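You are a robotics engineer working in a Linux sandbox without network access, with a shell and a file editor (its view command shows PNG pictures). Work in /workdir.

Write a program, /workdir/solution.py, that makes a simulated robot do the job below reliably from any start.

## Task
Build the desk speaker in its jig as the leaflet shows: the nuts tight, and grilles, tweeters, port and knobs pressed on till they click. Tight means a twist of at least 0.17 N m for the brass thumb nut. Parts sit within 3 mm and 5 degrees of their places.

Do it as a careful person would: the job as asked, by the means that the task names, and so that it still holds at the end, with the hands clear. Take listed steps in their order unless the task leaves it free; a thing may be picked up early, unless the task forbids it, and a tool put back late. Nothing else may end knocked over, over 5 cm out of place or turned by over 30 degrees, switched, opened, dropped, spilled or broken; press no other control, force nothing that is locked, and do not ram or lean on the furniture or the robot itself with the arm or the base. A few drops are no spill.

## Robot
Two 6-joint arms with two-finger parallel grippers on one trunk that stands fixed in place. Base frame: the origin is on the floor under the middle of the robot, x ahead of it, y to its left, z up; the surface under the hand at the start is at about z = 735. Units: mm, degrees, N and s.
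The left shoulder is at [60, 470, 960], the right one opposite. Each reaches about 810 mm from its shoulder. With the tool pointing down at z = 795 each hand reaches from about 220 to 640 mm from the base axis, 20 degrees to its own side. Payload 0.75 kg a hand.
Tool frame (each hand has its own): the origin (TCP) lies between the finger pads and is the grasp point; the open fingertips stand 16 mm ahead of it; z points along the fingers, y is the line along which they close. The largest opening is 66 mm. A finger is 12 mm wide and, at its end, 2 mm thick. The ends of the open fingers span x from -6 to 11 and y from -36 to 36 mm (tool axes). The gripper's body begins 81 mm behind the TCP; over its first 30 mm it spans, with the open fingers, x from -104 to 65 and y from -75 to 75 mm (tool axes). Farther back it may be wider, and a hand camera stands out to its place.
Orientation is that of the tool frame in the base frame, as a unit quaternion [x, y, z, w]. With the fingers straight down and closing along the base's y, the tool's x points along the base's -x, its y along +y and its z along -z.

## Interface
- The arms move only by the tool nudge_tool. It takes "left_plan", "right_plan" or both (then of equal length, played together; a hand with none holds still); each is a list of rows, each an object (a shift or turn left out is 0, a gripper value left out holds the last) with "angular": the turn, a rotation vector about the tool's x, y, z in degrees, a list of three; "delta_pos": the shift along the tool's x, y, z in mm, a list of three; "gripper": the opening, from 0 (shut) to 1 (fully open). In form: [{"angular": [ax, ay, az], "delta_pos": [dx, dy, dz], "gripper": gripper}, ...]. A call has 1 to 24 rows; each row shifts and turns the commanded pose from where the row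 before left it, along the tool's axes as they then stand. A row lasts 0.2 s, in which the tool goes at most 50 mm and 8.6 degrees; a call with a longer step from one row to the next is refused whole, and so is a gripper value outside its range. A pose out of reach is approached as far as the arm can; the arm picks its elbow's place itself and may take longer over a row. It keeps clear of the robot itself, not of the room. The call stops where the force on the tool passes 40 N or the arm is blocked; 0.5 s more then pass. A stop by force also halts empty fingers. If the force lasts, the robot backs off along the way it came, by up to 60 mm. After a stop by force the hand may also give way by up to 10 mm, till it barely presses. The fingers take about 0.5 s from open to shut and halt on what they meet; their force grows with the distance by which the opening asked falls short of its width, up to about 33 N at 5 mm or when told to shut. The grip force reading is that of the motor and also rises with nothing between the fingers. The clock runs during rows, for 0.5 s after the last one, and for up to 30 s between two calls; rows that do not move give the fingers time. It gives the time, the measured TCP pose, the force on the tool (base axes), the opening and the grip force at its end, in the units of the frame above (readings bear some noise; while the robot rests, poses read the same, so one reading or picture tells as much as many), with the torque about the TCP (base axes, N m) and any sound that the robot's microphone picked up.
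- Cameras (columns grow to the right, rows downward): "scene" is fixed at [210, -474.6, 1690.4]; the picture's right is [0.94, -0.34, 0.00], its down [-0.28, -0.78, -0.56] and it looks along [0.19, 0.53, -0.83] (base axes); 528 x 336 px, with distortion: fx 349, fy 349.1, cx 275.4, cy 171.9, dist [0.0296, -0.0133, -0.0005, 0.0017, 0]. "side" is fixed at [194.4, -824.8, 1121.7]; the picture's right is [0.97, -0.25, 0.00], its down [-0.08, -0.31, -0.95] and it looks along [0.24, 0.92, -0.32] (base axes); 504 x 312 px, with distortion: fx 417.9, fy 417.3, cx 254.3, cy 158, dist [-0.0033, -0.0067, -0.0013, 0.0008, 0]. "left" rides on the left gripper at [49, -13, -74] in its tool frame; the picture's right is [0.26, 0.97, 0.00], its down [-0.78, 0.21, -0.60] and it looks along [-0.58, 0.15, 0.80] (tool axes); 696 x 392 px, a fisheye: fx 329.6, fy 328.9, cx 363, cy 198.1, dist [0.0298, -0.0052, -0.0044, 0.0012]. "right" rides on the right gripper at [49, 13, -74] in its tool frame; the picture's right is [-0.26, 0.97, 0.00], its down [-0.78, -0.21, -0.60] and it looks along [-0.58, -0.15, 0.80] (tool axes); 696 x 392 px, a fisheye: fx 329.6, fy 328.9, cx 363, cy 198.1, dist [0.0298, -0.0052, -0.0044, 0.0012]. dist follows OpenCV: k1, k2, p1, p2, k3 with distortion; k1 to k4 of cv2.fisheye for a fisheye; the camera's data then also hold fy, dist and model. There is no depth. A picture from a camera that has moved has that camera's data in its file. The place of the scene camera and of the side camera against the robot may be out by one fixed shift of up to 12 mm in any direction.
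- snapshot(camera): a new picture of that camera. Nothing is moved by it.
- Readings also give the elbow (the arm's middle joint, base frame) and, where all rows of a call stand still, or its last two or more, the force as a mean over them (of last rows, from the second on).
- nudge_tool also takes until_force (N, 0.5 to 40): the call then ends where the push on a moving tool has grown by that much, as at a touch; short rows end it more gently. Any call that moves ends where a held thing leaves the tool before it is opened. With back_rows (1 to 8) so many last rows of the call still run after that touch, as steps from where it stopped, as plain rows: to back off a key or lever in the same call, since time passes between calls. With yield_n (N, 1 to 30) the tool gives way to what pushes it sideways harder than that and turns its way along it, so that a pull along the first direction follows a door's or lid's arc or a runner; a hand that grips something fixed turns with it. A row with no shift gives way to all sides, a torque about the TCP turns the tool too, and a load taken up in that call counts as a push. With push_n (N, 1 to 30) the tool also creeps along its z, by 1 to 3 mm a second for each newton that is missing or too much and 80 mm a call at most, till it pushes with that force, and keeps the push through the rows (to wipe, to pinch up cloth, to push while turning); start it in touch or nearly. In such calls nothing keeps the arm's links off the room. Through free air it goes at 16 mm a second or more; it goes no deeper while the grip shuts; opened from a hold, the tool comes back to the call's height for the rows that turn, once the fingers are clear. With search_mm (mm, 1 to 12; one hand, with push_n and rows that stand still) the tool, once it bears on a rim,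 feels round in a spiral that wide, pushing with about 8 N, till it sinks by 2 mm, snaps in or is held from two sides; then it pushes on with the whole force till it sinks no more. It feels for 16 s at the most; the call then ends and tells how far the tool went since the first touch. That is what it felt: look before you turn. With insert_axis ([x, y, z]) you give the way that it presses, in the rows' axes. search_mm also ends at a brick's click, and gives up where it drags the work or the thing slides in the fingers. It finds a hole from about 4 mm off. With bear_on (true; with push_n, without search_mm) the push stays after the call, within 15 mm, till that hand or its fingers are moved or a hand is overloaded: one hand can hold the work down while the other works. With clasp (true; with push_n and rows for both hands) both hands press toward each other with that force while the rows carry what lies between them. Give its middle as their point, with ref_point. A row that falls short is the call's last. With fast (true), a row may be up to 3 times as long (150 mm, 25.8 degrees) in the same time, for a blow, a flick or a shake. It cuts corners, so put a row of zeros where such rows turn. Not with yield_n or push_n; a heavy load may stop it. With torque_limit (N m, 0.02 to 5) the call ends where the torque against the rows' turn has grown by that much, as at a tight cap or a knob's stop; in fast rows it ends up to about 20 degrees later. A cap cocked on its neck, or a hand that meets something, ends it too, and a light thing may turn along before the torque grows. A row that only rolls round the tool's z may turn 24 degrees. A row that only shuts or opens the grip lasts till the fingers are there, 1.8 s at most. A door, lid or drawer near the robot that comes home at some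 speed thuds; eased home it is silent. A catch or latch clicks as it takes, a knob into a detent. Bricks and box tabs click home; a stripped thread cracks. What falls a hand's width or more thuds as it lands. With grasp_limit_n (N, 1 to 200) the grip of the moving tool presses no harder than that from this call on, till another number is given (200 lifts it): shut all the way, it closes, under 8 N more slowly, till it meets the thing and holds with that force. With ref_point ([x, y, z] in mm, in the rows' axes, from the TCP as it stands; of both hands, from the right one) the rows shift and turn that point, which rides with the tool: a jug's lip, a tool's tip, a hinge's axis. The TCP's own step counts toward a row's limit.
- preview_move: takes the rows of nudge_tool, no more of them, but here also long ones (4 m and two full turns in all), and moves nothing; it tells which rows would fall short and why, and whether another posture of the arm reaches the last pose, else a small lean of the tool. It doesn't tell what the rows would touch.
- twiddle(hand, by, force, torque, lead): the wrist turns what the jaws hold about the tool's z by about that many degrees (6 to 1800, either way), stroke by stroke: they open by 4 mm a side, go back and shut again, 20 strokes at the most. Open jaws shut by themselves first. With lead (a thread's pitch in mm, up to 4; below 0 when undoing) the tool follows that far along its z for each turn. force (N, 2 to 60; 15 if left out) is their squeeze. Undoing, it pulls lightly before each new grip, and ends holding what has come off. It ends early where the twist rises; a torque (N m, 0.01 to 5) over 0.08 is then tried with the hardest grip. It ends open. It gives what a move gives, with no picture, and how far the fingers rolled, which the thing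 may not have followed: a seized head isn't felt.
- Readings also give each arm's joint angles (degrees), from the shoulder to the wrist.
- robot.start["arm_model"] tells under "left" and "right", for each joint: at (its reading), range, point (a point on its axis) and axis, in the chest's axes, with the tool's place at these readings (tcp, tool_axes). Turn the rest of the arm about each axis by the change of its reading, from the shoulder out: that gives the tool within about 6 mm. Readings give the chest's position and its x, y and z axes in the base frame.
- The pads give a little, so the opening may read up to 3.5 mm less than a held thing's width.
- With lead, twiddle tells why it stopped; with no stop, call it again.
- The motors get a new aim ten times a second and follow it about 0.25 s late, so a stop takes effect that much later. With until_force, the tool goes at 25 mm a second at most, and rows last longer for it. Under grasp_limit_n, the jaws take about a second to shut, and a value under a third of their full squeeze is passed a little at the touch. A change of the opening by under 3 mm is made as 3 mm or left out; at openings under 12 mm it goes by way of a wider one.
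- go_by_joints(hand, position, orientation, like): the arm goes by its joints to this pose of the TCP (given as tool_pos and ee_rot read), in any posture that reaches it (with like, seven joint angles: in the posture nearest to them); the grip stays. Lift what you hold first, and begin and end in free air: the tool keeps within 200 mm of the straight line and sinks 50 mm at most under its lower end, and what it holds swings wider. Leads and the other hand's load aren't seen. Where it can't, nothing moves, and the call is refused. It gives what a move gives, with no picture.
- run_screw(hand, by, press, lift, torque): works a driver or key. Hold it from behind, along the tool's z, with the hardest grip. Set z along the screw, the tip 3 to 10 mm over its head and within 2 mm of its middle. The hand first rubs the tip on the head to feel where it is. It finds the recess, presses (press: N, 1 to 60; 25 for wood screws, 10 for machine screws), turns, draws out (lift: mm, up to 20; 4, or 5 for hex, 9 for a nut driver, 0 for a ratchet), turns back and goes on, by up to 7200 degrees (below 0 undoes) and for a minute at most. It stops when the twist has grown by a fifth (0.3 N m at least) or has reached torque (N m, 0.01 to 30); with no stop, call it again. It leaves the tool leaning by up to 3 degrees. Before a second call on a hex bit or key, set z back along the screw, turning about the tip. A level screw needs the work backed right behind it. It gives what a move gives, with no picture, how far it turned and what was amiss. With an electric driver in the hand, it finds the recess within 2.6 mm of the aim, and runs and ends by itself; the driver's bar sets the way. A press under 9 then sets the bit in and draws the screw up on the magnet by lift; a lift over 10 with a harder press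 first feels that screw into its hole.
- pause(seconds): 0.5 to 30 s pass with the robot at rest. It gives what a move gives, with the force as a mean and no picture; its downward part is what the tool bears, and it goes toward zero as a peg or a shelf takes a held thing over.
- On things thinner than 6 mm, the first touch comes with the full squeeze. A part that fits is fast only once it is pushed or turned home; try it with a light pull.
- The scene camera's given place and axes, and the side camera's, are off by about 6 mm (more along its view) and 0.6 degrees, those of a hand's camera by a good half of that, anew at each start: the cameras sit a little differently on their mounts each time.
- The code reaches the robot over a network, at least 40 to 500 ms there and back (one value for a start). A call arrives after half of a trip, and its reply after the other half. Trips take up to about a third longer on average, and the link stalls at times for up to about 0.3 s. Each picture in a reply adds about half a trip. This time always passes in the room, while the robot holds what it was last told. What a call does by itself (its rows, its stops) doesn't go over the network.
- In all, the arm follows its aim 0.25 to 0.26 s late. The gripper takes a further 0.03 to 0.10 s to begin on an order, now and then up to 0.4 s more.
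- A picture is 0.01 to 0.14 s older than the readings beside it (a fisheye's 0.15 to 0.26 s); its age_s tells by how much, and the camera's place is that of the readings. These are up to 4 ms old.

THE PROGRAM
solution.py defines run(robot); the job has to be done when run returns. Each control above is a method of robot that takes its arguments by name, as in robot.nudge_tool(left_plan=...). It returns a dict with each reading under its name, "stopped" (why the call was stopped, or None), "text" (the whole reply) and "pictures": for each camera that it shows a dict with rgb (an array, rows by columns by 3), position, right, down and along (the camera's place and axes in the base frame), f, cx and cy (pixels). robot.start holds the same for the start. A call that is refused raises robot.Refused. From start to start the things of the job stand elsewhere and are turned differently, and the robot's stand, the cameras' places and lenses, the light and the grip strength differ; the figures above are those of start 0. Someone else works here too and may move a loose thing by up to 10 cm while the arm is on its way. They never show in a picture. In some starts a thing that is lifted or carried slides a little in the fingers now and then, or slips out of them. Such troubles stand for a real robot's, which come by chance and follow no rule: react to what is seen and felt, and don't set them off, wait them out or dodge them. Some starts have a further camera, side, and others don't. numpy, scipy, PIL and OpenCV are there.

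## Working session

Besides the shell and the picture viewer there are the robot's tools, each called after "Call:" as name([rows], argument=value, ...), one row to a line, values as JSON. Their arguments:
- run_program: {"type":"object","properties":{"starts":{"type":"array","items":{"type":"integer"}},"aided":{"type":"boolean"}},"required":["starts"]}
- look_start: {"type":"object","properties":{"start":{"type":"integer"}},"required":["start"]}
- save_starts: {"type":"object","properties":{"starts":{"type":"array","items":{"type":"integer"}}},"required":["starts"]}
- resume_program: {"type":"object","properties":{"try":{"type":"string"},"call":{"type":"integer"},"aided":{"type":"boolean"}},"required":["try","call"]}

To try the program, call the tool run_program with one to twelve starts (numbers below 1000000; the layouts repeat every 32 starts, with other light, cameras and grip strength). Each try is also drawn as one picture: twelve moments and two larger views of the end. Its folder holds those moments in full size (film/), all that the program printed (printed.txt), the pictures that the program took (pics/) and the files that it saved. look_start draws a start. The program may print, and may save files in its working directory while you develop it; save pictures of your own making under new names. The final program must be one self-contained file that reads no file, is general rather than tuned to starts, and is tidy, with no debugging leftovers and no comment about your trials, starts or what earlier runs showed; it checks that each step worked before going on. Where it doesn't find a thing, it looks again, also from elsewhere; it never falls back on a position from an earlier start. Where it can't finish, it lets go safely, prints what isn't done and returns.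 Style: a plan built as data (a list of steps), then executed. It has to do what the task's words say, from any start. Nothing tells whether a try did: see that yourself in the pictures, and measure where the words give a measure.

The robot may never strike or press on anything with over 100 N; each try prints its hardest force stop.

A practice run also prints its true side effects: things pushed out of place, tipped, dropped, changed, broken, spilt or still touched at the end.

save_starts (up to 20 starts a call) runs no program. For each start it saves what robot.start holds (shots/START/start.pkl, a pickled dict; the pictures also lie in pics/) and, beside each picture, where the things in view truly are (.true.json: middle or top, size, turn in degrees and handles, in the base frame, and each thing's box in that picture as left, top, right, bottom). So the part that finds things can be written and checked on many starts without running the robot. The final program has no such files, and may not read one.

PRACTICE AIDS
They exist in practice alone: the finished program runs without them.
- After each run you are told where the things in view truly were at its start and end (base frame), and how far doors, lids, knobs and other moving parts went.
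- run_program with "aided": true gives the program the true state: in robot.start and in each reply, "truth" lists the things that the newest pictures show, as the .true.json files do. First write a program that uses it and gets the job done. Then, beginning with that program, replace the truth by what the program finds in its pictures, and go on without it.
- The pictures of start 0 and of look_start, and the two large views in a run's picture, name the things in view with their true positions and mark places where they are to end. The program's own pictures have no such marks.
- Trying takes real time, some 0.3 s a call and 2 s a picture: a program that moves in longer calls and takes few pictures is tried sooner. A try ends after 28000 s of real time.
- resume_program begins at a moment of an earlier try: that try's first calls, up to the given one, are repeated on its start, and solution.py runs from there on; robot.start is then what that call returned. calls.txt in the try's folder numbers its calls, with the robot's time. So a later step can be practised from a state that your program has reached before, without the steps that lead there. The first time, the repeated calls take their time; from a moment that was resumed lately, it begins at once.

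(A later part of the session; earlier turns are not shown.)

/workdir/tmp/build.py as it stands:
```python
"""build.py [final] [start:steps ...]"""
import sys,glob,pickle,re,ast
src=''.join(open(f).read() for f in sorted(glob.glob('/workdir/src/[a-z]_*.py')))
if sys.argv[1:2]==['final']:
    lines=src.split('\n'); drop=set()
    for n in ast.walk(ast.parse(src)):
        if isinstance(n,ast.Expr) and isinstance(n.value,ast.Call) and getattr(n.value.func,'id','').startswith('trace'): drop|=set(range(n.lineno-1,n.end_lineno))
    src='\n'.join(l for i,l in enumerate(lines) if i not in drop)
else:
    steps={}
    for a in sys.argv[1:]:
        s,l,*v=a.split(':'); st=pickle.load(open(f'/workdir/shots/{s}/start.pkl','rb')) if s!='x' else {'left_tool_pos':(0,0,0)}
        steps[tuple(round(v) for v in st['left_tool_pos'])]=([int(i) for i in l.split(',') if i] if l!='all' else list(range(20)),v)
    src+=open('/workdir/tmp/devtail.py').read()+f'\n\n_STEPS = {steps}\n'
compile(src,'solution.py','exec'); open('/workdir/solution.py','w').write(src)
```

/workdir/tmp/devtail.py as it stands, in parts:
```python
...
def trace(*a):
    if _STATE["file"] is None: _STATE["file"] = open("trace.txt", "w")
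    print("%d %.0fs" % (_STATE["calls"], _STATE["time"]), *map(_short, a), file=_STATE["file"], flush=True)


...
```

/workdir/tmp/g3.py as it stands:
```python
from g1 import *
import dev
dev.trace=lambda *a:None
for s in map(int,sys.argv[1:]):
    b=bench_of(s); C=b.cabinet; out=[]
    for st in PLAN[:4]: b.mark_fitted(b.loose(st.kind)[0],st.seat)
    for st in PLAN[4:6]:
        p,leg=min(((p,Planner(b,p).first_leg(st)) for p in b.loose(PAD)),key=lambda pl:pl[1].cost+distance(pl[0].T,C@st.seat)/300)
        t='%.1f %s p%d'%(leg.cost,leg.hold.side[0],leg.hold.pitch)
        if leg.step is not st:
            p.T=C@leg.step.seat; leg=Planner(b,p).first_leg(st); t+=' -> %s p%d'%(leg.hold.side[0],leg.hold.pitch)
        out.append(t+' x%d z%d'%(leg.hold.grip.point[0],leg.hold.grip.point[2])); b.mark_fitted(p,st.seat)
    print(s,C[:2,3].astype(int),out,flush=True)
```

```bash
cd /workdir; for s in 8 20 31 6 29 30 28; do echo == $s; grep -E "^[0-9]+ [0-9]+s (LEG|LOST|TROUBLE|FAILED|SWEEP|unsnapped)" runs/016_start$s/trace.txt | grep -E "driver|grille|port|tweeter|knob|unsnapped" | cut -c1-150; done
```

```text
== 8
566 1197s LEG driver 5.00 set_down right 0 0 [374.1 -168.3 735.0] 45.00 [338.7 -0.00 735.0] 60.00
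570 1205s LOST driver it is not where it was
573 1210s LEG driver 5.20 set_down right 0 0 [373.6 -166.4 736.7] 90.00 [313.7 20.0 735.0] 60.00
580 1224s LOST driver it slipped out of the fingers
584 1229s LEG driver 5.20 set_down right 0 0 [374.6 -167.5 736.3] 90.00 [313.7 20.0 735.0] 60.00
599 1256s LEG driver 0.00 lay_in left 0 0 [314.4 21.7 735.0] -59.74 [461.2 106.3 792.0] -45.37
605 1270s LOST driver it is not where it was
608 1274s LEG driver 0.18 lay_in left 0 0 [311.0 20.1 733.4] -105.00 [461.2 106.3 792.0] -45.37
629 1310s LEG driver 1.45 lay_in right 0 0 [449.8 -468.9 735.0] -0.00 [460.2 -49.7 792.0] 104.63
634 1320s LOST driver it is not where it was
637 1325s LEG driver 1.62 lay_in right 0 0 [449.8 -469.0 736.7] 45.00 [460.2 -49.7 792.0] 104.63
740 1525s TROUBLE driver it does not go in
740 1525s LEG driver 1.69 lay_in right 0 0 [449.3 -466.6 734.4] 45.00 [460.2 -49.7 792.0] -0.37
745 1532s LOST driver it is not where it was
748 1538s LEG driver 1.72 lay_in right 0 0 [441.7 -467.4 736.2] -45.00 [460.2 -49.7 792.0] -0.37
843 1722s LEG grille 5.28 set_down right 0 0 [460.0 -267.8 735.0] 30.00 [313.7 -20.0 735.0] 60.00
858 1751s LEG grille 0.28 click_in left 0 0 [314.2 -19.1 735.0] -60.45 [461.2 106.3 813.0] -45.37
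879 1791s LEG grille 1.19 click_in right 8 0 [593.3 -352.0 735.0] 45.00 [460.2 -49.7 813.0] 44.63
903 1836s LEG port 3.10 click_in right 20 0 [359.4 -334.1 735.0] -60.00 [452.7 28.3 777.6] 44.63
927 1882s LEG tweeter 1.39 click_in left 8 0 [289.5 -81.3 735.0] -60.00 [517.2 105.9 802.5] -30.37
950 1924s unsnapped True ([1.00 0.01 -0.00 515.1 -0.01 1.00 -0.00 105.9 0.00 0.00 1.00 804.0 0.00 0.00 0.00 1.00] [1.00 0.01 0.02 515.5 -0.01 1.00 0.0
955 1933s LEG tweeter 3.83 click_in right 16 0 [320.7 -449.3 735.0] 135.00 [516.2 -50.1 802.5] 14.63
967 1960s LOST tweeter it slipped out of the fingers
971 1964s LEG tweeter 2.07 click_in right 16 0 [478.6 -146.1 734.7] 90.00 [516.2 -50.1 802.5] 14.63
973 1969s LOST tweeter it is not where it was
976 1974s LEG tweeter 3.78 click_in right 24 0 [477.8 -146.4 735.5] 120.00 [516.2 -50.1 802.5] 14.63
978 1980s LOST tweeter it is not where it was
981 1986s LEG tweeter 4.64 click_in right 16 0 [478.5 -146.2 735.1] 75.00 [516.2 -50.1 802.5] 14.63
983 1990s LOST tweeter it is not where it was
986 1995s LEG tweeter 6.01 click_in right -20 0 [478.3 -146.3 734.6] -75.00 [516.2 -50.1 802.5] 179.63
1009 2042s unsnapped True ([1.00 0.01 0.00 514.6 -0.01 1.00 0.00 -51.6 -0.00 -0.00 1.00 803.2 0.00 0.00 0.00 1.00] [1.00 0.01 0.03 512.8 -0.01 1.00 -0
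1025 2070s TROUBLE tweeter it does not click
1025 2070s LEG tweeter 1.77 click_in right 16 0 [514.4 -49.6 804.1] 14.15 [516.2 -50.1 802.5] 14.63
1029 2079s LOST tweeter it is not where it was
1072 2159s FAILED tweeter no tweeter is to be seen
1072 2159s LEG knob 4.27 click_in right 32 0 [582.1 -214.9 735.0] 90.00 [517.8 43.9 814.0] 59.63
1093 2200s LEG knob 4.40 click_in right 24 0 [378.5 -240.6 735.0] 120.00 [517.6 11.9 814.0] 44.63
== 20
519 1199s LEG driver 5.01 set_down right 0 0 [434.6 -281.8 735.0] 30.00 [340.4 20.0 735.0] 60.00
533 1228s LEG driver 0.00 lay_in left 0 0 [338.8 18.6 735.0] -60.03 [461.8 160.4 792.0] -44.50
558 1276s LEG driver 1.66 lay_in right 16 0 [515.3 -104.2 735.0] 60.00 [463.1 4.39 792.0] 45.50
592 1340s LEG grille 1.19 click_in left 8 0 [339.5 -47.6 735.0] -30.00 [461.8 160.4 813.0] -44.50
619 1394s unsnapped True ([1.00 -0.01 0.00 462.3 0.01 1.00 -0.01 162.0 -0.00 0.01 1.00 814.2 0.00 0.00 0.00 1.00] [1.00 -0.00 0.05 461.2 0.01 1.00 -0.
624 1404s LEG grille 2.30 click_in right 16 0 [554.9 -278.3 735.0] 75.00 [463.1 4.39 813.0] 45.50
650 1454s unsnapped True ([1.00 -0.01 0.01 463.9 0.01 1.00 0.00 3.05 -0.01 -0.00 1.00 813.8 0.00 0.00 0.00 1.00] [1.00 -0.01 -0.00 463.2 0.01 1.00 -0.
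655 1464s LEG port 4.24 click_in right 32 0 [414.5 -198.1 735.0] -30.00 [454.4 82.3 777.6] 75.50
684 1518s unsnapped True ([1.00 -0.01 -0.00 455.8 0.01 1.00 0.00 80.2 0.00 -0.00 1.00 776.9 0.00 0.00 0.00 1.00] [1.00 -0.01 0.00 456.1 0.01 1.00 0.00
689 1528s LEG tweeter 0.34 click_in left 0 0 [276.7 26.4 735.0] -60.00 [517.8 160.9 802.5] 30.50
712 1574s unsnapped True ([1.00 -0.01 -0.00 517.2 0.01 1.00 0.00 160.4 0.00 -0.00 1.00 803.4 0.00 0.00 0.00 1.00] [1.00 -0.01 0.00 516.9 0.01 1.00 -0.
717 1584s LEG tweeter 2.87 click_in left 24 0 [287.0 -152.1 735.0] -75.00 [519.1 4.88 802.5] -29.50
800 1759s TROUBLE tweeter it does not go in
800 1759s LEG tweeter 4.19 click_in right 24 0 [290.1 -146.7 732.6] -30.04 [519.1 4.88 802.5] 30.50
803 1769s LOST tweeter it is not where it was
809 1781s LEG tweeter 4.13 click_in right 28 0 [269.6 -95.6 733.4] 135.00 [519.1 4.88 802.5] 15.50
814 1792s LOST tweeter it is not where it was
817 1799s LEG tweeter 4.58 click_in right 24 0 [270.5 -96.2 733.0] -180.00 [519.1 4.88 802.5] 30.50
842 1850s unsnapped True ([1.00 -0.01 -0.01 518.2 0.01 1.00 -0.00 3.12 0.01 0.00 1.00 802.7 0.00 0.00 0.00 1.00] [1.00 -0.01 0.02 517.1 0.01 1.00 0.00
847 1860s LEG knob 6.13 set_down right 0 0 [499.3 -173.1 735.0] 30.00 [340.4 0.00 735.0] 60.00
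864 1892s LEG knob 1.13 click_in left 8 0 [340.9 0.25 735.0] -60.08 [519.3 98.9 814.0] -44.50
888 1944s LEG knob 6.18 click_in right 40 0 [427.8 -103.4 735.0] 105.00 [519.6 66.9 814.0] 30.50
== 31
665 1536s LEG driver 0.16 lay_in left 0 0 [349.6 -8.31 735.0] -15.00 [457.0 210.6 792.0] -29.61
689 1585s LEG driver 2.81 lay_in right 24 0 [485.8 -97.1 735.0] 90.00 [458.0 54.6 792.0] 45.39
710 1627s LEG grille 6.11 set_down right 8 0 [585.7 -176.9 735.0] 45.00 [310.5 20.0 735.0] 60.00
725 1658s LEG grille 0.28 click_in left 0 0 [311.3 21.1 735.0] -60.23 [457.0 210.6 813.0] -29.61
745 1700s LEG grille 2.85 click_in right 24 0 [573.3 -79.2 735.0] 60.00 [458.0 54.6 813.0] 45.39
767 1746s LEG port 5.00 set_down right 0 0 [377.6 -252.8 735.0] 30.00 [335.5 0.00 735.0] 60.00
783 1776s LEG port 0.00 click_in left 0 0 [336.7 0.11 735.0] -60.08 [449.5 132.5 777.6] -44.61
876 1976s TROUBLE port it does not go in
876 1976s LEG port 0.16 click_in left 0 0 [336.8 5.14 734.8] -60.08 [449.5 132.5 777.6] 0.39
901 2023s LEG tweeter 6.18 set_down right 0 0 [283.6 -209.4 735.0] 45.00 [310.5 -20.0 735.0] 60.00
916 2054s LEG tweeter 0.30 click_in left 0 0 [311.5 -18.2 735.0] -59.91 [513.0 211.0 802.5] 30.39
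938 2099s LEG tweeter 7.23 click_in right 40 0 [316.2 -341.0 735.0] 105.00 [514.0 55.0 802.5] 15.39
962 2147s unsnapped True ([1.00 -0.01 -0.00 510.5 0.01 1.00 0.00 53.4 0.00 -0.00 1.00 803.2 0.00 0.00 0.00 1.00] [1.00 -0.01 0.02 510.3 0.01 1.00 0.00
967 2157s LEG knob 5.34 set_down right 0 0 [565.9 -391.5 735.0] -0.00 [310.5 -20.0 735.0] 60.00
983 2189s LEG knob 0.33 click_in left 0 0 [312.6 -17.3 735.0] -59.95 [514.4 149.0 814.0] -29.61
1008 2236s unsnapped True ([1.00 0.00 -0.00 512.8 -0.00 1.00 0.00 148.7 0.00 -0.00 1.00 815.1 0.00 0.00 0.00 1.00] [0.99 0.00 0.11 511.5 -0.00 1.00 0.
1013 2246s LEG knob 6.37 set_down right 0 0 [427.5 -324.0 735.0] 15.00 [310.5 -20.0 735.0] 60.00
1028 2276s LEG knob 0.83 click_in left 0 0 [309.9 -19.7 735.0] -59.84 [514.6 117.0 814.0] -104.61
== 6
884 1805s LEG driver 0.80 lay_in left 8 0 [316.7 -65.6 735.0] -60.00 [504.0 112.0 792.0] -44.33
914 1853s LEG driver 2.85 lay_in right 16 0 [403.3 -428.0 735.0] 105.00 [505.9 -44.0 792.0] 45.67
939 1897s LEG grille 5.42 set_down right 0 0 [502.8 -172.9 735.0] 75.00 [333.0 0.00 735.0] 60.00
954 1924s LEG grille 0.28 click_in left 0 0 [333.1 1.91 735.0] -59.90 [504.0 112.0 813.0] -44.33
979 1967s LEG grille 2.28 click_in right 16 0 [604.7 -471.1 735.0] 45.00 [505.9 -44.0 813.0] 45.67
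1000 2005s LEG port 3.54 click_in right 28 0 [518.3 -333.6 735.0] -45.00 [497.0 33.9 777.6] 45.67
1030 2057s unsnapped True ([1.00 -0.01 -0.00 496.3 0.01 1.00 -0.00 32.6 0.00 0.00 1.00 778.3 0.00 0.00 0.00 1.00] [1.00 -0.01 0.00 496.4 0.01 1.00 0.0
1036 2068s LEG tweeter 2.27 click_in left 16 0 [401.8 -56.4 735.0] -30.00 [560.0 112.6 802.5] -29.33
1064 2115s unsnapped True ([1.00 -0.01 -0.00 558.8 0.01 1.00 0.00 110.9 0.00 -0.00 1.00 803.4 0.00 0.00 0.00 1.00] [1.00 -0.01 0.03 557.8 0.01 1.00 -0
1069 2123s FAILED tweeter the tweeter is out of reach
1069 2123s LEG knob 6.62 click_in right 40 0 [620.8 -258.0 735.0] 75.00 [561.8 50.6 814.0] 45.67
1080 2144s LOST knob it slipped out of the fingers
1084 2150s FAILED knob the knob is out of reach
1084 2150s LEG knob 6.04 click_in right 32 0 [529.3 -394.1 735.0] -60.00 [562.1 18.6 814.0] 45.67
== 29
627 1347s LEG driver 0.03 lay_in left 0 0 [346.4 129.8 735.0] -30.00 [464.2 110.8 792.0] -44.66
659 1405s LEG driver 1.32 lay_in right 8 0 [475.3 -320.7 735.0] -45.00 [465.1 -45.2 792.0] 45.34
682 1448s LEG grille 5.36 set_down right 0 0 [561.5 -183.6 735.0] 60.00 [317.7 -40.0 735.0] 60.00
697 1478s LEG grille 0.28 click_in left 0 0 [318.6 -39.1 735.0] -59.76 [464.2 110.8 813.0] -44.66
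724 1530s LEG grille 1.08 click_in right 8 0 [586.5 -303.2 735.0] 15.00 [465.1 -45.2 813.0] 45.34
744 1568s LEG port 2.47 click_in right 20 0 [550.9 -389.7 735.0] -45.00 [456.7 32.7 777.6] 45.34
779 1634s unsnapped True ([1.00 -0.01 -0.00 457.0 0.01 1.00 0.01 32.0 0.00 -0.01 1.00 779.0 0.00 0.00 0.00 1.00] [1.00 -0.01 0.00 457.1 0.01 1.00 0.00
784 1643s LEG tweeter 1.58 click_in left 0 0 [304.6 48.9 735.0] -60.00 [520.2 111.1 802.5] 30.34
815 1706s LEG tweeter 3.23 click_in right 16 0 [476.0 -423.1 735.0] 90.00 [521.1 -44.9 802.5] 30.34
838 1750s unsnapped True ([1.00 0.00 0.01 524.3 -0.00 1.00 0.01 -46.6 -0.01 -0.01 1.00 801.9 0.00 0.00 0.00 1.00] [1.00 0.00 0.02 521.0 -0.00 1.00 0.0
843 1759s LEG knob 5.80 click_in right 32 0 [294.7 -304.8 735.0] -60.00 [521.6 49.1 814.0] 45.34
867 1802s LEG knob 4.77 click_in right 28 0 [368.3 -421.3 735.0] 105.00 [521.8 17.1 814.0] 60.34
== 30
667 1440s LEG driver 5.72 set_down right 0 0 [513.7 -242.0 735.0] 30.00 [336.4 0.00 735.0] 60.00
682 1468s LEG driver 0.72 lay_in left 0 0 [336.8 2.59 735.0] -59.85 [508.5 107.3 792.0] -105.08
704 1508s LEG driver 2.31 lay_in right 16 0 [514.1 -455.3 735.0] 75.00 [508.3 -48.7 792.0] 44.92
728 1552s LEG grille 5.78 set_down right 0 0 [614.6 -325.5 735.0] 15.00 [336.4 0.00 735.0] 60.00
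743 1582s LEG grille 0.78 click_in left 0 0 [337.1 0.38 735.0] -59.87 [508.5 107.3 813.0] -105.08
768 1628s LEG grille 1.88 click_in right 16 0 [633.1 -194.4 735.0] 30.00 [508.3 -48.7 813.0] 44.92
788 1667s LEG port 3.32 click_in right 28 0 [623.2 -473.0 735.0] 45.00 [500.4 29.3 777.6] 44.92
814 1712s unsnapped True ([1.00 -0.00 -0.00 498.2 0.00 1.00 -0.00 28.2 0.00 0.00 1.00 779.4 0.00 0.00 0.00 1.00] [1.00 -0.00 -0.00 498.2 0.00 1.00 -0.
819 1721s LEG tweeter 7.18 set_down right 0 0 [473.5 -328.8 735.0] 15.00 [361.4 -60.0 735.0] 60.00
836 1751s LEG tweeter 2.18 click_in left 16 0 [361.6 -59.2 735.0] -59.84 [564.5 107.2 802.5] -30.08
884 1848s LEG tweeter 4.51 click_in right 24 0 [411.5 -264.1 735.0] 120.00 [564.3 -48.8 802.5] 29.92
913 1899s unsnapped True ([1.00 0.01 0.00 564.2 -0.01 1.00 0.00 -50.5 -0.00 -0.00 1.00 802.6 0.00 0.00 0.00 1.00] [1.00 0.01 0.01 561.9 -0.01 1.00 0.0
918 1908s LEG knob 7.27 click_in right 40 0 [448.4 -411.5 735.0] 90.00 [565.4 45.2 814.0] 44.92
942 1951s LEG knob 6.45 click_in right 32 0 [341.5 -300.0 735.0] 120.00 [565.4 13.2 814.0] 44.92
== 28
829 1628s LEG driver 5.80 set_down right 8 0 [582.5 -187.8 735.0] 30.00 [329.7 0.00 735.0] 60.00
837 1642s LOST driver the fingers did not get hold of it
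840 1647s LEG driver 6.01 set_down right 8 0 [582.4 -187.0 733.8] -15.00 [329.7 0.00 735.0] 60.00
846 1658s LOST driver the fingers did not get hold of it
849 1662s LEG driver 6.03 set_down right 8 0 [582.3 -187.0 734.3] 75.00 [329.7 0.00 735.0] 60.00
864 1691s LEG driver 0.00 lay_in left 0 0 [330.6 1.21 735.0] -60.18 [501.0 114.3 792.0] -44.46
886 1732s TROUBLE driver the cabinet does not show
886 1732s LEG driver 0.15 lay_in left 0 0 [328.9 2.62 734.1] -60.18 [501.0 114.3 792.0] 0.54
907 1768s TROUBLE driver the cabinet does not show
907 1768s LEG driver 0.23 lay_in left 0 0 [326.6 -0.13 734.0] -60.18 [501.0 114.3 792.0] -89.46
928 1803s TROUBLE driver the cabinet does not show
928 1803s LEG driver 1.07 lay_in left 0 0 [324.3 -2.09 734.2] -60.19 [501.0 114.3 792.0] 75.54
952 1847s TROUBLE driver the cabinet does not show
952 1847s LEG driver 1.35 lay_in left 0 0 [323.5 -6.33 733.9] -60.19 [501.0 114.3 792.0] -134.46
973 1883s TROUBLE driver the cabinet does not show
973 1883s LEG driver 1.41 lay_in left 0 0 [321.4 -9.09 734.0] -60.19 [501.0 114.3 792.0] 30.54
994 1920s TROUBLE driver the cabinet does not show
994 1920s FAILED driver the driver could not be fitted
994 1920s LEG driver 1.89 lay_in right 16 0 [320.4 -12.0 733.8] 14.82 [502.4 -41.6 792.0] 45.54
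1019 1965s TROUBLE driver the cabinet does not show
1019 1965s LEG driver 2.22 lay_in right 16 0 [316.0 -14.9 734.7] 14.82 [502.4 -41.6 792.0] 0.54
1042 2002s TROUBLE driver the cabinet does not show
1042 2002s LEG driver 2.52 lay_in right 16 0 [307.7 -14.7 735.7] 14.82 [502.4 -41.6 792.0] 75.54
1065 2040s TROUBLE driver the cabinet does not show
1065 2040s LEG driver 3.81 lay_in left 28 0 [307.6 -13.3 734.9] -120.16 [502.4 -41.6 792.0] -59.46
1076 2062s LOST driver it slipped out of the fingers
1082 2075s LEG driver 3.82 lay_in left 28 0 [299.4 -9.28 733.8] -120.00 [502.4 -41.6 792.0] -59.46
1105 2118s TROUBLE driver the cabinet does not show
1105 2118s LEG driver 4.28 lay_in right 24 0 [300.0 -7.51 734.8] 119.96 [502.4 -41.6 792.0] 105.54
1128 2162s TROUBLE driver the cabinet does not show
1128 2162s LEG driver 4.31 lay_in right -10 0 [294.6 -6.47 730.0] 60.10 [502.4 -41.6 792.0] -164.46
1149 2204s TROUBLE driver the cabinet does not show
1149 2204s LEG driver 4.72 lay_in right 16 0 [297.0 4.60 730.1] 14.84 [502.4 -41.6 792.0] 30.54
1152 2209s LOST driver it is not where it was
1195 2287s FAILED driver no driver is to be seen
1195 2287s LEG grille 5.00 set_down right 0 0 [526.9 -329.0 735.0] 15.00 [329.7 0.00 735.0] 60.00
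1211 2318s LEG grille 0.00 click_in left 0 0 [330.2 0.30 735.0] -59.97 [501.0 114.3 813.0] -44.46
1235 2361s TROUBLE grille the cabinet does not show
1235 2361s LEG grille 0.15 click_in left 0 0 [330.7 3.92 735.1] -59.97 [501.0 114.3 813.0] 0.54
1258 2399s TROUBLE grille the cabinet does not show
1258 2399s LEG grille 0.23 click_in left 0 0 [330.0 1.54 735.1] -59.97 [501.0 114.3 813.0] -89.46
1281 2436s TROUBLE grille the cabinet does not show
1281 2436s LEG grille 1.07 click_in left 0 0 [329.9 -1.18 735.1] -59.97 [501.0 114.3 813.0] 75.54
1306 2482s TROUBLE grille the cabinet does not show
1306 2482s LEG grille 1.40 click_in left 0 0 [330.1 -3.37 735.0] -59.97 [501.0 114.3 813.0] -119.46
1329 2520s TROUBLE grille the cabinet does not show
1329 2520s LEG grille 1.63 click_in left 0 0 [330.1 -6.64 735.1] -59.97 [501.0 114.3 813.0] -179.46
1354 2566s TROUBLE grille the cabinet does not show
1354 2566s LEG grille 1.96 click_in left 0 0 [329.0 -8.07 734.9] -59.97 [501.0 114.3 813.0] 30.54
1378 2607s TROUBLE grille the cabinet does not show
1378 2607s LEG grille 2.14 click_in left 0 0 [327.4 -9.70 735.1] -59.97 [501.0 114.3 813.0] 105.54
1403 2654s TROUBLE grille the cabinet does not show
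1403 2654s FAILED grille the grille could not be fitted
1403 2654s LEG grille 2.08 click_in right 16 0 [327.0 -11.3 735.1] 120.08 [502.4 -41.6 813.0] 45.54
1427 2701s TROUBLE grille the cabinet does not show
1427 2701s LEG grille 2.31 click_in right 16 0 [326.1 -19.1 735.5] 0.04 [502.4 -41.6 813.0] 0.54
1451 2742s TROUBLE grille the cabinet does not show
1451 2742s LEG grille 2.53 click_in right 16 0 [322.2 -16.2 735.7] 120.06 [502.4 -41.6 813.0] 90.54
1477 2787s TROUBLE grille the cabinet does not show
1477 2787s LEG grille 3.91 click_in left 28 0 [324.9 -17.7 735.5] -120.01 [502.4 -41.6 813.0] -59.46
1503 2836s TROUBLE grille the cabinet does not show
1503 2836s LEG grille 4.80 click_in right 16 0 [325.6 -10.5 735.4] 120.02 [502.4 -41.6 813.0] 30.54
1530 2888s TROUBLE grille the cabinet does not show
1530 2888s LEG grille 4.92 click_in right 16 0 [323.3 -20.5 735.7] 0.03 [502.4 -41.6 813.0] 75.54
1555 2933s TROUBLE grille the cabinet does not show
1555 2933s LEG grille 5.36 click_in right -20 0 [320.0 -16.7 735.6] 104.99 [502.4 -41.6 813.0] -89.46
1580 2985s TROUBLE grille the cabinet does not show
1580 2985s LEG grille 5.42 click_in right -20 0 [321.9 -16.8 736.3] 105.01 [502.4 -41.6 813.0] -179.46
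1604 3026s TROUBLE grille the cabinet does not show
1604 3026s LEG grille 5.55 click_in left 40 0 [320.2 -18.1 736.5] -119.99 [502.4 -41.6 813.0] -89.46
1630 3073s TROUBLE grille the cabinet does not show
1630 3073s FAILED grille the grille could not be fitted
1630 3073s LEG port 3.68 click_in right 28 0 [391.8 -163.3 735.0] 105.00 [493.7 36.3 777.6] 45.54
1656 3122s TROUBLE port the cabinet does not show
1656 3122s LEG port 4.65 click_in right 32 0 [390.9 -166.5 735.1] 104.95 [493.7 36.3 777.6] 75.54
1680 3161s TROUBLE port the cabinet does not show
1680 3161s LEG port 4.76 click_in right 32 0 [390.5 -165.9 735.1] 104.94 [493.7 36.3 777.6] 15.54
1704 3203s TROUBLE port the cabinet does not show
1704 3203s LEG port 5.54 click_in left 40 0 [391.9 -164.0 735.1] -74.89 [493.7 36.3 777.6] -89.46
1727 3246s TROUBLE port the cabinet does not show
1727 3246s LEG port 6.61 set_down right 0 0 [396.1 -157.5 733.8] 45.00 [329.7 -80.0 735.0] 60.00
1745 3279s LEG port 1.61 click_in left 16 0 [331.4 -77.6 735.0] -60.01 [493.7 36.3 777.6] -44.46
1768 3320s TROUBLE port the cabinet does not show
1768 3320s LEG port 2.35 click_in left 16 0 [332.2 -75.3 734.2] -60.01 [493.7 36.3 777.6] -14.46
1790 3355s TROUBLE port the cabinet does not show
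1790 3355s LEG port 2.66 click_in left 16 0 [333.1 -76.4 734.0] -60.02 [493.7 36.3 777.6] -74.46
1812 3391s TROUBLE port the cabinet does not show
1812 3391s LEG port 4.49 click_in left 24 0 [333.0 -78.5 734.0] -89.98 [493.7 36.3 777.6] -104.46
1837 3431s TROUBLE port the cabinet does not show
1837 3431s FAILED port the port could not be fitted
1837 3431s LEG tweeter 3.06 click_in left 24 0 [399.0 -99.8 735.0] -45.00 [557.0 114.9 802.5] -74.46
1858 3468s TROUBLE tweeter the cabinet does not show
1858 3468s LEG tweeter 3.46 click_in left 24 0 [399.5 -97.5 734.7] -44.98 [557.0 114.9 802.5] 15.54
1879 3504s TROUBLE tweeter the cabinet does not show
1879 3504s LEG tweeter 4.71 click_in left 28 0 [401.1 -101.2 734.7] -30.02 [557.0 114.9 802.5] -104.46
1900 3540s TROUBLE tweeter the cabinet does not show
1900 3540s LEG tweeter 4.62 click_in left 24 0 [400.3 -102.3 734.5] -44.97 [557.0 114.9 802.5] -14.46
1922 3577s TROUBLE tweeter the cabinet does not show
1922 3577s LEG tweeter 6.38 click_in left 32 0 [402.9 -106.0 734.6] -30.01 [557.0 114.9 802.5] 30.54
1945 3617s TROUBLE tweeter the cabinet does not show
1945 3617s LEG tweeter 6.94 click_in left 28 0 [402.2 -106.8 734.5] -44.97 [557.0 114.9 802.5] -44.46
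1953 3630s LOST tweeter it slipped out of the fingers
1996 3708s FAILED tweeter no tweeter is to be seen
1996 3708s LEG tweeter 3.57 click_in right 24 0 [425.5 -288.1 735.0] -60.00 [558.4 -41.1 802.5] 45.54
2020 3754s TROUBLE tweeter the cabinet does not show
2020 3754s LEG tweeter 4.48 click_in right 28 0 [425.0 -286.3 736.0] 104.96 [558.4 -41.1 802.5] 15.54
2044 3800s TROUBLE tweeter the cabinet does not show
2044 3800s LEG tweeter 4.60 click_in right 28 0 [425.8 -289.1 734.4] 105.02 [558.4 -41.1 802.5] 75.54
2066 3837s TROUBLE tweeter the cabinet does not show
2066 3837s LEG tweeter 6.91 click_in right -20 0 [425.0 -287.2 734.8] 29.85 [558.4 -41.1 802.5] -119.46
2091 3886s TROUBLE tweeter the cabinet does not show
2091 3886s LEG tweeter 6.91 click_in right 32 0 [425.5 -284.0 736.9] 105.06 [558.4 -41.1 802.5] 0.54
2115 3931s TROUBLE tweeter the cabinet does not show
2115 3931s LEG tweeter 7.26 click_in right -30 0 [424.6 -285.3 735.3] 29.74 [558.4 -41.1 802.5] -179.46
2122 3945s LOST tweeter it slipped out of the fingers
```

```bash
cd /workdir/tmp; python3 build.py; (time python3 g3.py 2 11 13 15 19 24 5 17) 2>&1 | tail -14
```

```text
2 [530  80] ['24.0 l p0 -> r p24 x0 z18', '2.0 l p0 x0 z18']
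11 [480  80] ['10.1 l p0 -> r p8 x-14 z18', '2.3 l p0 x0 z18']
13 [530 130] ['18.3 l p24 x0 z18', '2.1 l p0 x0 z18']
15 [480  80] ['23.7 l p0 -> r p24 x0 z18', '2.1 l p0 x-7 z18']
19 [530  80] ['24.0 l p0 -> r p24 x0 z18', '1.8 l p0 x0 z18']
24 [530 130] ['18.4 l p24 x0 z18', '1.7 l p0 x0 z18']
5 [530  30] ['9.9 l p0 -> r p8 x-14 z18', '2.0 l p0 x-7 z18']
17 [530  30] ['9.9 l p0 -> r p8 x-14 z18', '2.0 l p0 x-7 z18']

real	0m9.282s
user	0m9.114s
sys	0m0.253s
```

```bash
cd /workdir; ls runs | tr '\n' ' ' | cut -c1-3000; cat > tmp/t50.py <<'EOF'
import pickle,glob,sys,numpy as np,re
for d in sorted(glob.glob('/workdir/runs/01[0-9]_start*')):
    try: L=[e for e in pickle.load(open(d+'/log.pkl','rb')) if 'name' in e]
    except Exception as e: continue
    tr=open(d+'/trace.txt').read().split('\n')
    legs=[(int(l.split()[0]),l.split()[3]) for l in tr if ' LEG ' in l]
    shut=[int(l.split()[0]) for l in tr if ' shut ' in l]
    for l in tr:
        if 'slipped out' in l and ' LOST ' in l:
            c=int(l.split()[0]); kind=l.split()[3]
            last=max([s for s in shut if s<=c],default=0)
            r=L[c-1].get('reply',{}); side='left' if 'left_plan' in L[c-1]['kw'] else 'right'
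            p=np.array(r.get(side+'_tool_pos',[0,0,0]))
            out=''
            for e in L[c:c+6]:
                t=[t for t in e.get('reply',{}).get('truth',[]) if kind[:5] in t['name']]
                if t:
                    t=min(t,key=lambda t:np.linalg.norm(np.array(t['centre'][:2])-p[:2])); out='%s tilt %s'%(t['centre'],t.get('tilt'))
            print(d[-11:],c,kind,'+%d calls'%(c-last),'left the tool' in r.get('text',''),p.round(),out)
EOF
python3 tmp/t50.py
```

```text
003_start0 004_start0 005_start0 005_start16 005_start5 006_start0 006_start16 006_start5 007_start0 007_start16 007_start2 007_start23 007_start5 007_start9 008_start0 008_start16 008_start2 008_start23 008_start5 008_start9 009_start0 009_start1 009_start2 009_start3 010_start0 010_start1 010_start2 010_start3 011_start0 011_start1 011_start2 011_start3 012_start0 012_start1 013_start0 013_start12 013_start16 013_start17 013_start18 013_start2 013_start23 013_start24 013_start3 013_start5 013_start7 013_start9 014_start12 014_start13 014_start16 014_start17 014_start19 014_start21 014_start23 014_start24 014_start26 014_start27 014_start5 014_start7 015_start10 015_start12 015_start16 015_start18 015_start19 015_start21 015_start24 015_start25 015_start26 015_start27 015_start4 015_start7 016_start11 016_start13 016_start14 016_start15 016_start20 016_start22 016_start28 016_start29 016_start30 016_start31 016_start6 016_start8 017_start0 017_start11 017_start12 017_start13 017_start14 017_start15 017_start19 017_start2 017_start21 017_start26 017_start6 017_start7 
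/013_start5 226 baffle +2 calls True [405. 360. 851.] 
015_start19 115 divider +3 calls True [516. 145. 897.] [530.0, 38.0, 774.0] tilt 0
015_start26 354 baffle +8 calls True [478.  24. 844.] [519.0, 13.0, 825.0] tilt 9
/015_start4 33 battery +2 calls True [298. 203. 836.] [304.0, 230.0, 744.0] tilt 0
016_start11 468 nut +1 calls True [ 348. -282.  783.] [412.0, -356.0, 741.0] tilt 0
016_start15 355 pad +1 calls False [474.  15. 812.] [486.0, 11.0, 758.0] tilt 0
016_start22 384 nut +23 calls True [407. -73. 821.] [429.0, -41.0, 826.0] tilt 0
016_start22 580 nut +2 calls True [335. -53. 840.] [331.0, -40.0, 747.0] tilt 90
016_start22 967 driver +2 calls True [339.  22. 865.] [368.0, 15.0, 755.0] tilt 65
016_start22 1309 grille +10 calls True [ 433. -320.  776.] [420.0, -296.0, 742.0] tilt 0
016_start28 557 nut +33 calls True [ 482. -105.  847.] [479.0, -91.0, 826.0] tilt 0
016_start28 1076 driver +2 calls True [310. -22. 798.] [310.0, -13.0, 751.0] tilt 0
016_start28 1953 tweeter +2 calls True [ 398. -131.  881.] [389.0, -80.0, 750.0] tilt 67
016_start28 2122 tweeter +1 calls True [ 440. -280.  785.] [389.0, -80.0, 750.0] tilt 67
016_start30 499 nut +23 calls True [ 463. -102.  843.] [479.0, -91.0, 826.0] tilt 0
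016_start31 210 baffle +2 calls True [362. 452. 886.] [420.0, 448.0, 759.0] tilt 0
/016_start6 490 baffle +2 calls True [407. 361. 879.] [467.0, 355.0, 759.0] tilt 0
/016_start6 1080 knob +3 calls True [ 614. -207.  875.] 
/016_start8 580 driver +1 calls True [ 375. -155.  799.] [377.0, -167.0, 751.0] tilt 0
/016_start8 967 tweeter +4 calls True [ 482. -105.  880.] [483.0, -143.0, 747.0] tilt 179
017_start12 343 nut +1 calls True [431. -90. 857.] [430.0, -90.0, 820.0] tilt 0
017_start12 354 nut +1 calls True [430. -91. 859.] [429.0, -91.0, 820.0] tilt 0
017_start12 365 nut +1 calls True [430. -91. 860.] [429.0, -91.0, 820.0] tilt 0
017_start12 379 nut +1 calls True [432. -89. 863.] [430.0, -90.0, 820.0] tilt 0
017_start12 393 nut +1 calls True [431. -90. 864.] [429.0, -90.0, 820.0] tilt 0
017_start12 404 nut +1 calls True [431. -90. 859.] [429.0, -91.0, 820.0] tilt 0
017_start12 415 nut +1 calls True [431. -91. 860.] [429.0, -91.0, 820.0] tilt 0
017_start12 426 nut +1 calls True [431. -90. 859.] [429.0, -91.0, 820.0] tilt 0
017_start21 222 nut +1 calls True [ 434. -187.  859.] [429.0, -190.0, 820.0] tilt 0
017_start21 233 nut +1 calls True [ 433. -188.  859.] [429.0, -190.0, 820.0] tilt 0
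017_start21 244 nut +1 calls True [ 433. -188.  858.] [429.0, -190.0, 820.0] tilt 0
017_start21 255 nut +1 calls True [ 432. -188.  857.] [429.0, -191.0, 820.0] tilt 0
017_start21 266 nut +1 calls True [ 434. -188.  860.] [429.0, -191.0, 820.0] tilt 0
017_start21 277 nut +1 calls True [ 432. -189.  858.] [429.0, -191.0, 820.0] tilt 0
017_start21 288 nut +1 calls True [ 433. -189.  858.] [429.0, -191.0, 820.0] tilt 0
017_start21 299 nut +1 calls True [ 432. -189.  858.] [429.0, -191.0, 820.0] tilt 0
```

```bash
cd /workdir; python3 tmp/ct.py 016_start8 637 700 | cut -c1-170 | head -60; echo; python3 tmp/ct.py 016_start31 783 830 | cut -c1-170 | head -50
```

```text
 |637 look for driver [449.3 -469.6 736.2] True [449.8 -469.0 736.7]|
637 1325s driver 1.6 lay_in right 0 0 [449.8 -469.0 736.7] 45.0 [460.2 -49.7 792.0] 104.6 sight(q0.74 -0.8 0.5 0.1 0) sight(q0.47 1.5 2.8 -5.4 0) shut49.1 held(0.68 1.9 -

783 1776s port 0.0 click_in left 0 0 [336.7 0.1 735.0] -60.0 [449.5 132.5 777.6] -44.6 sight(q0.70 0.2 4.9 -0.9 0) sight(q0.79 -0.1 0.1 0.6 0) shut37.1 L f41/44 s43 s41 f
```

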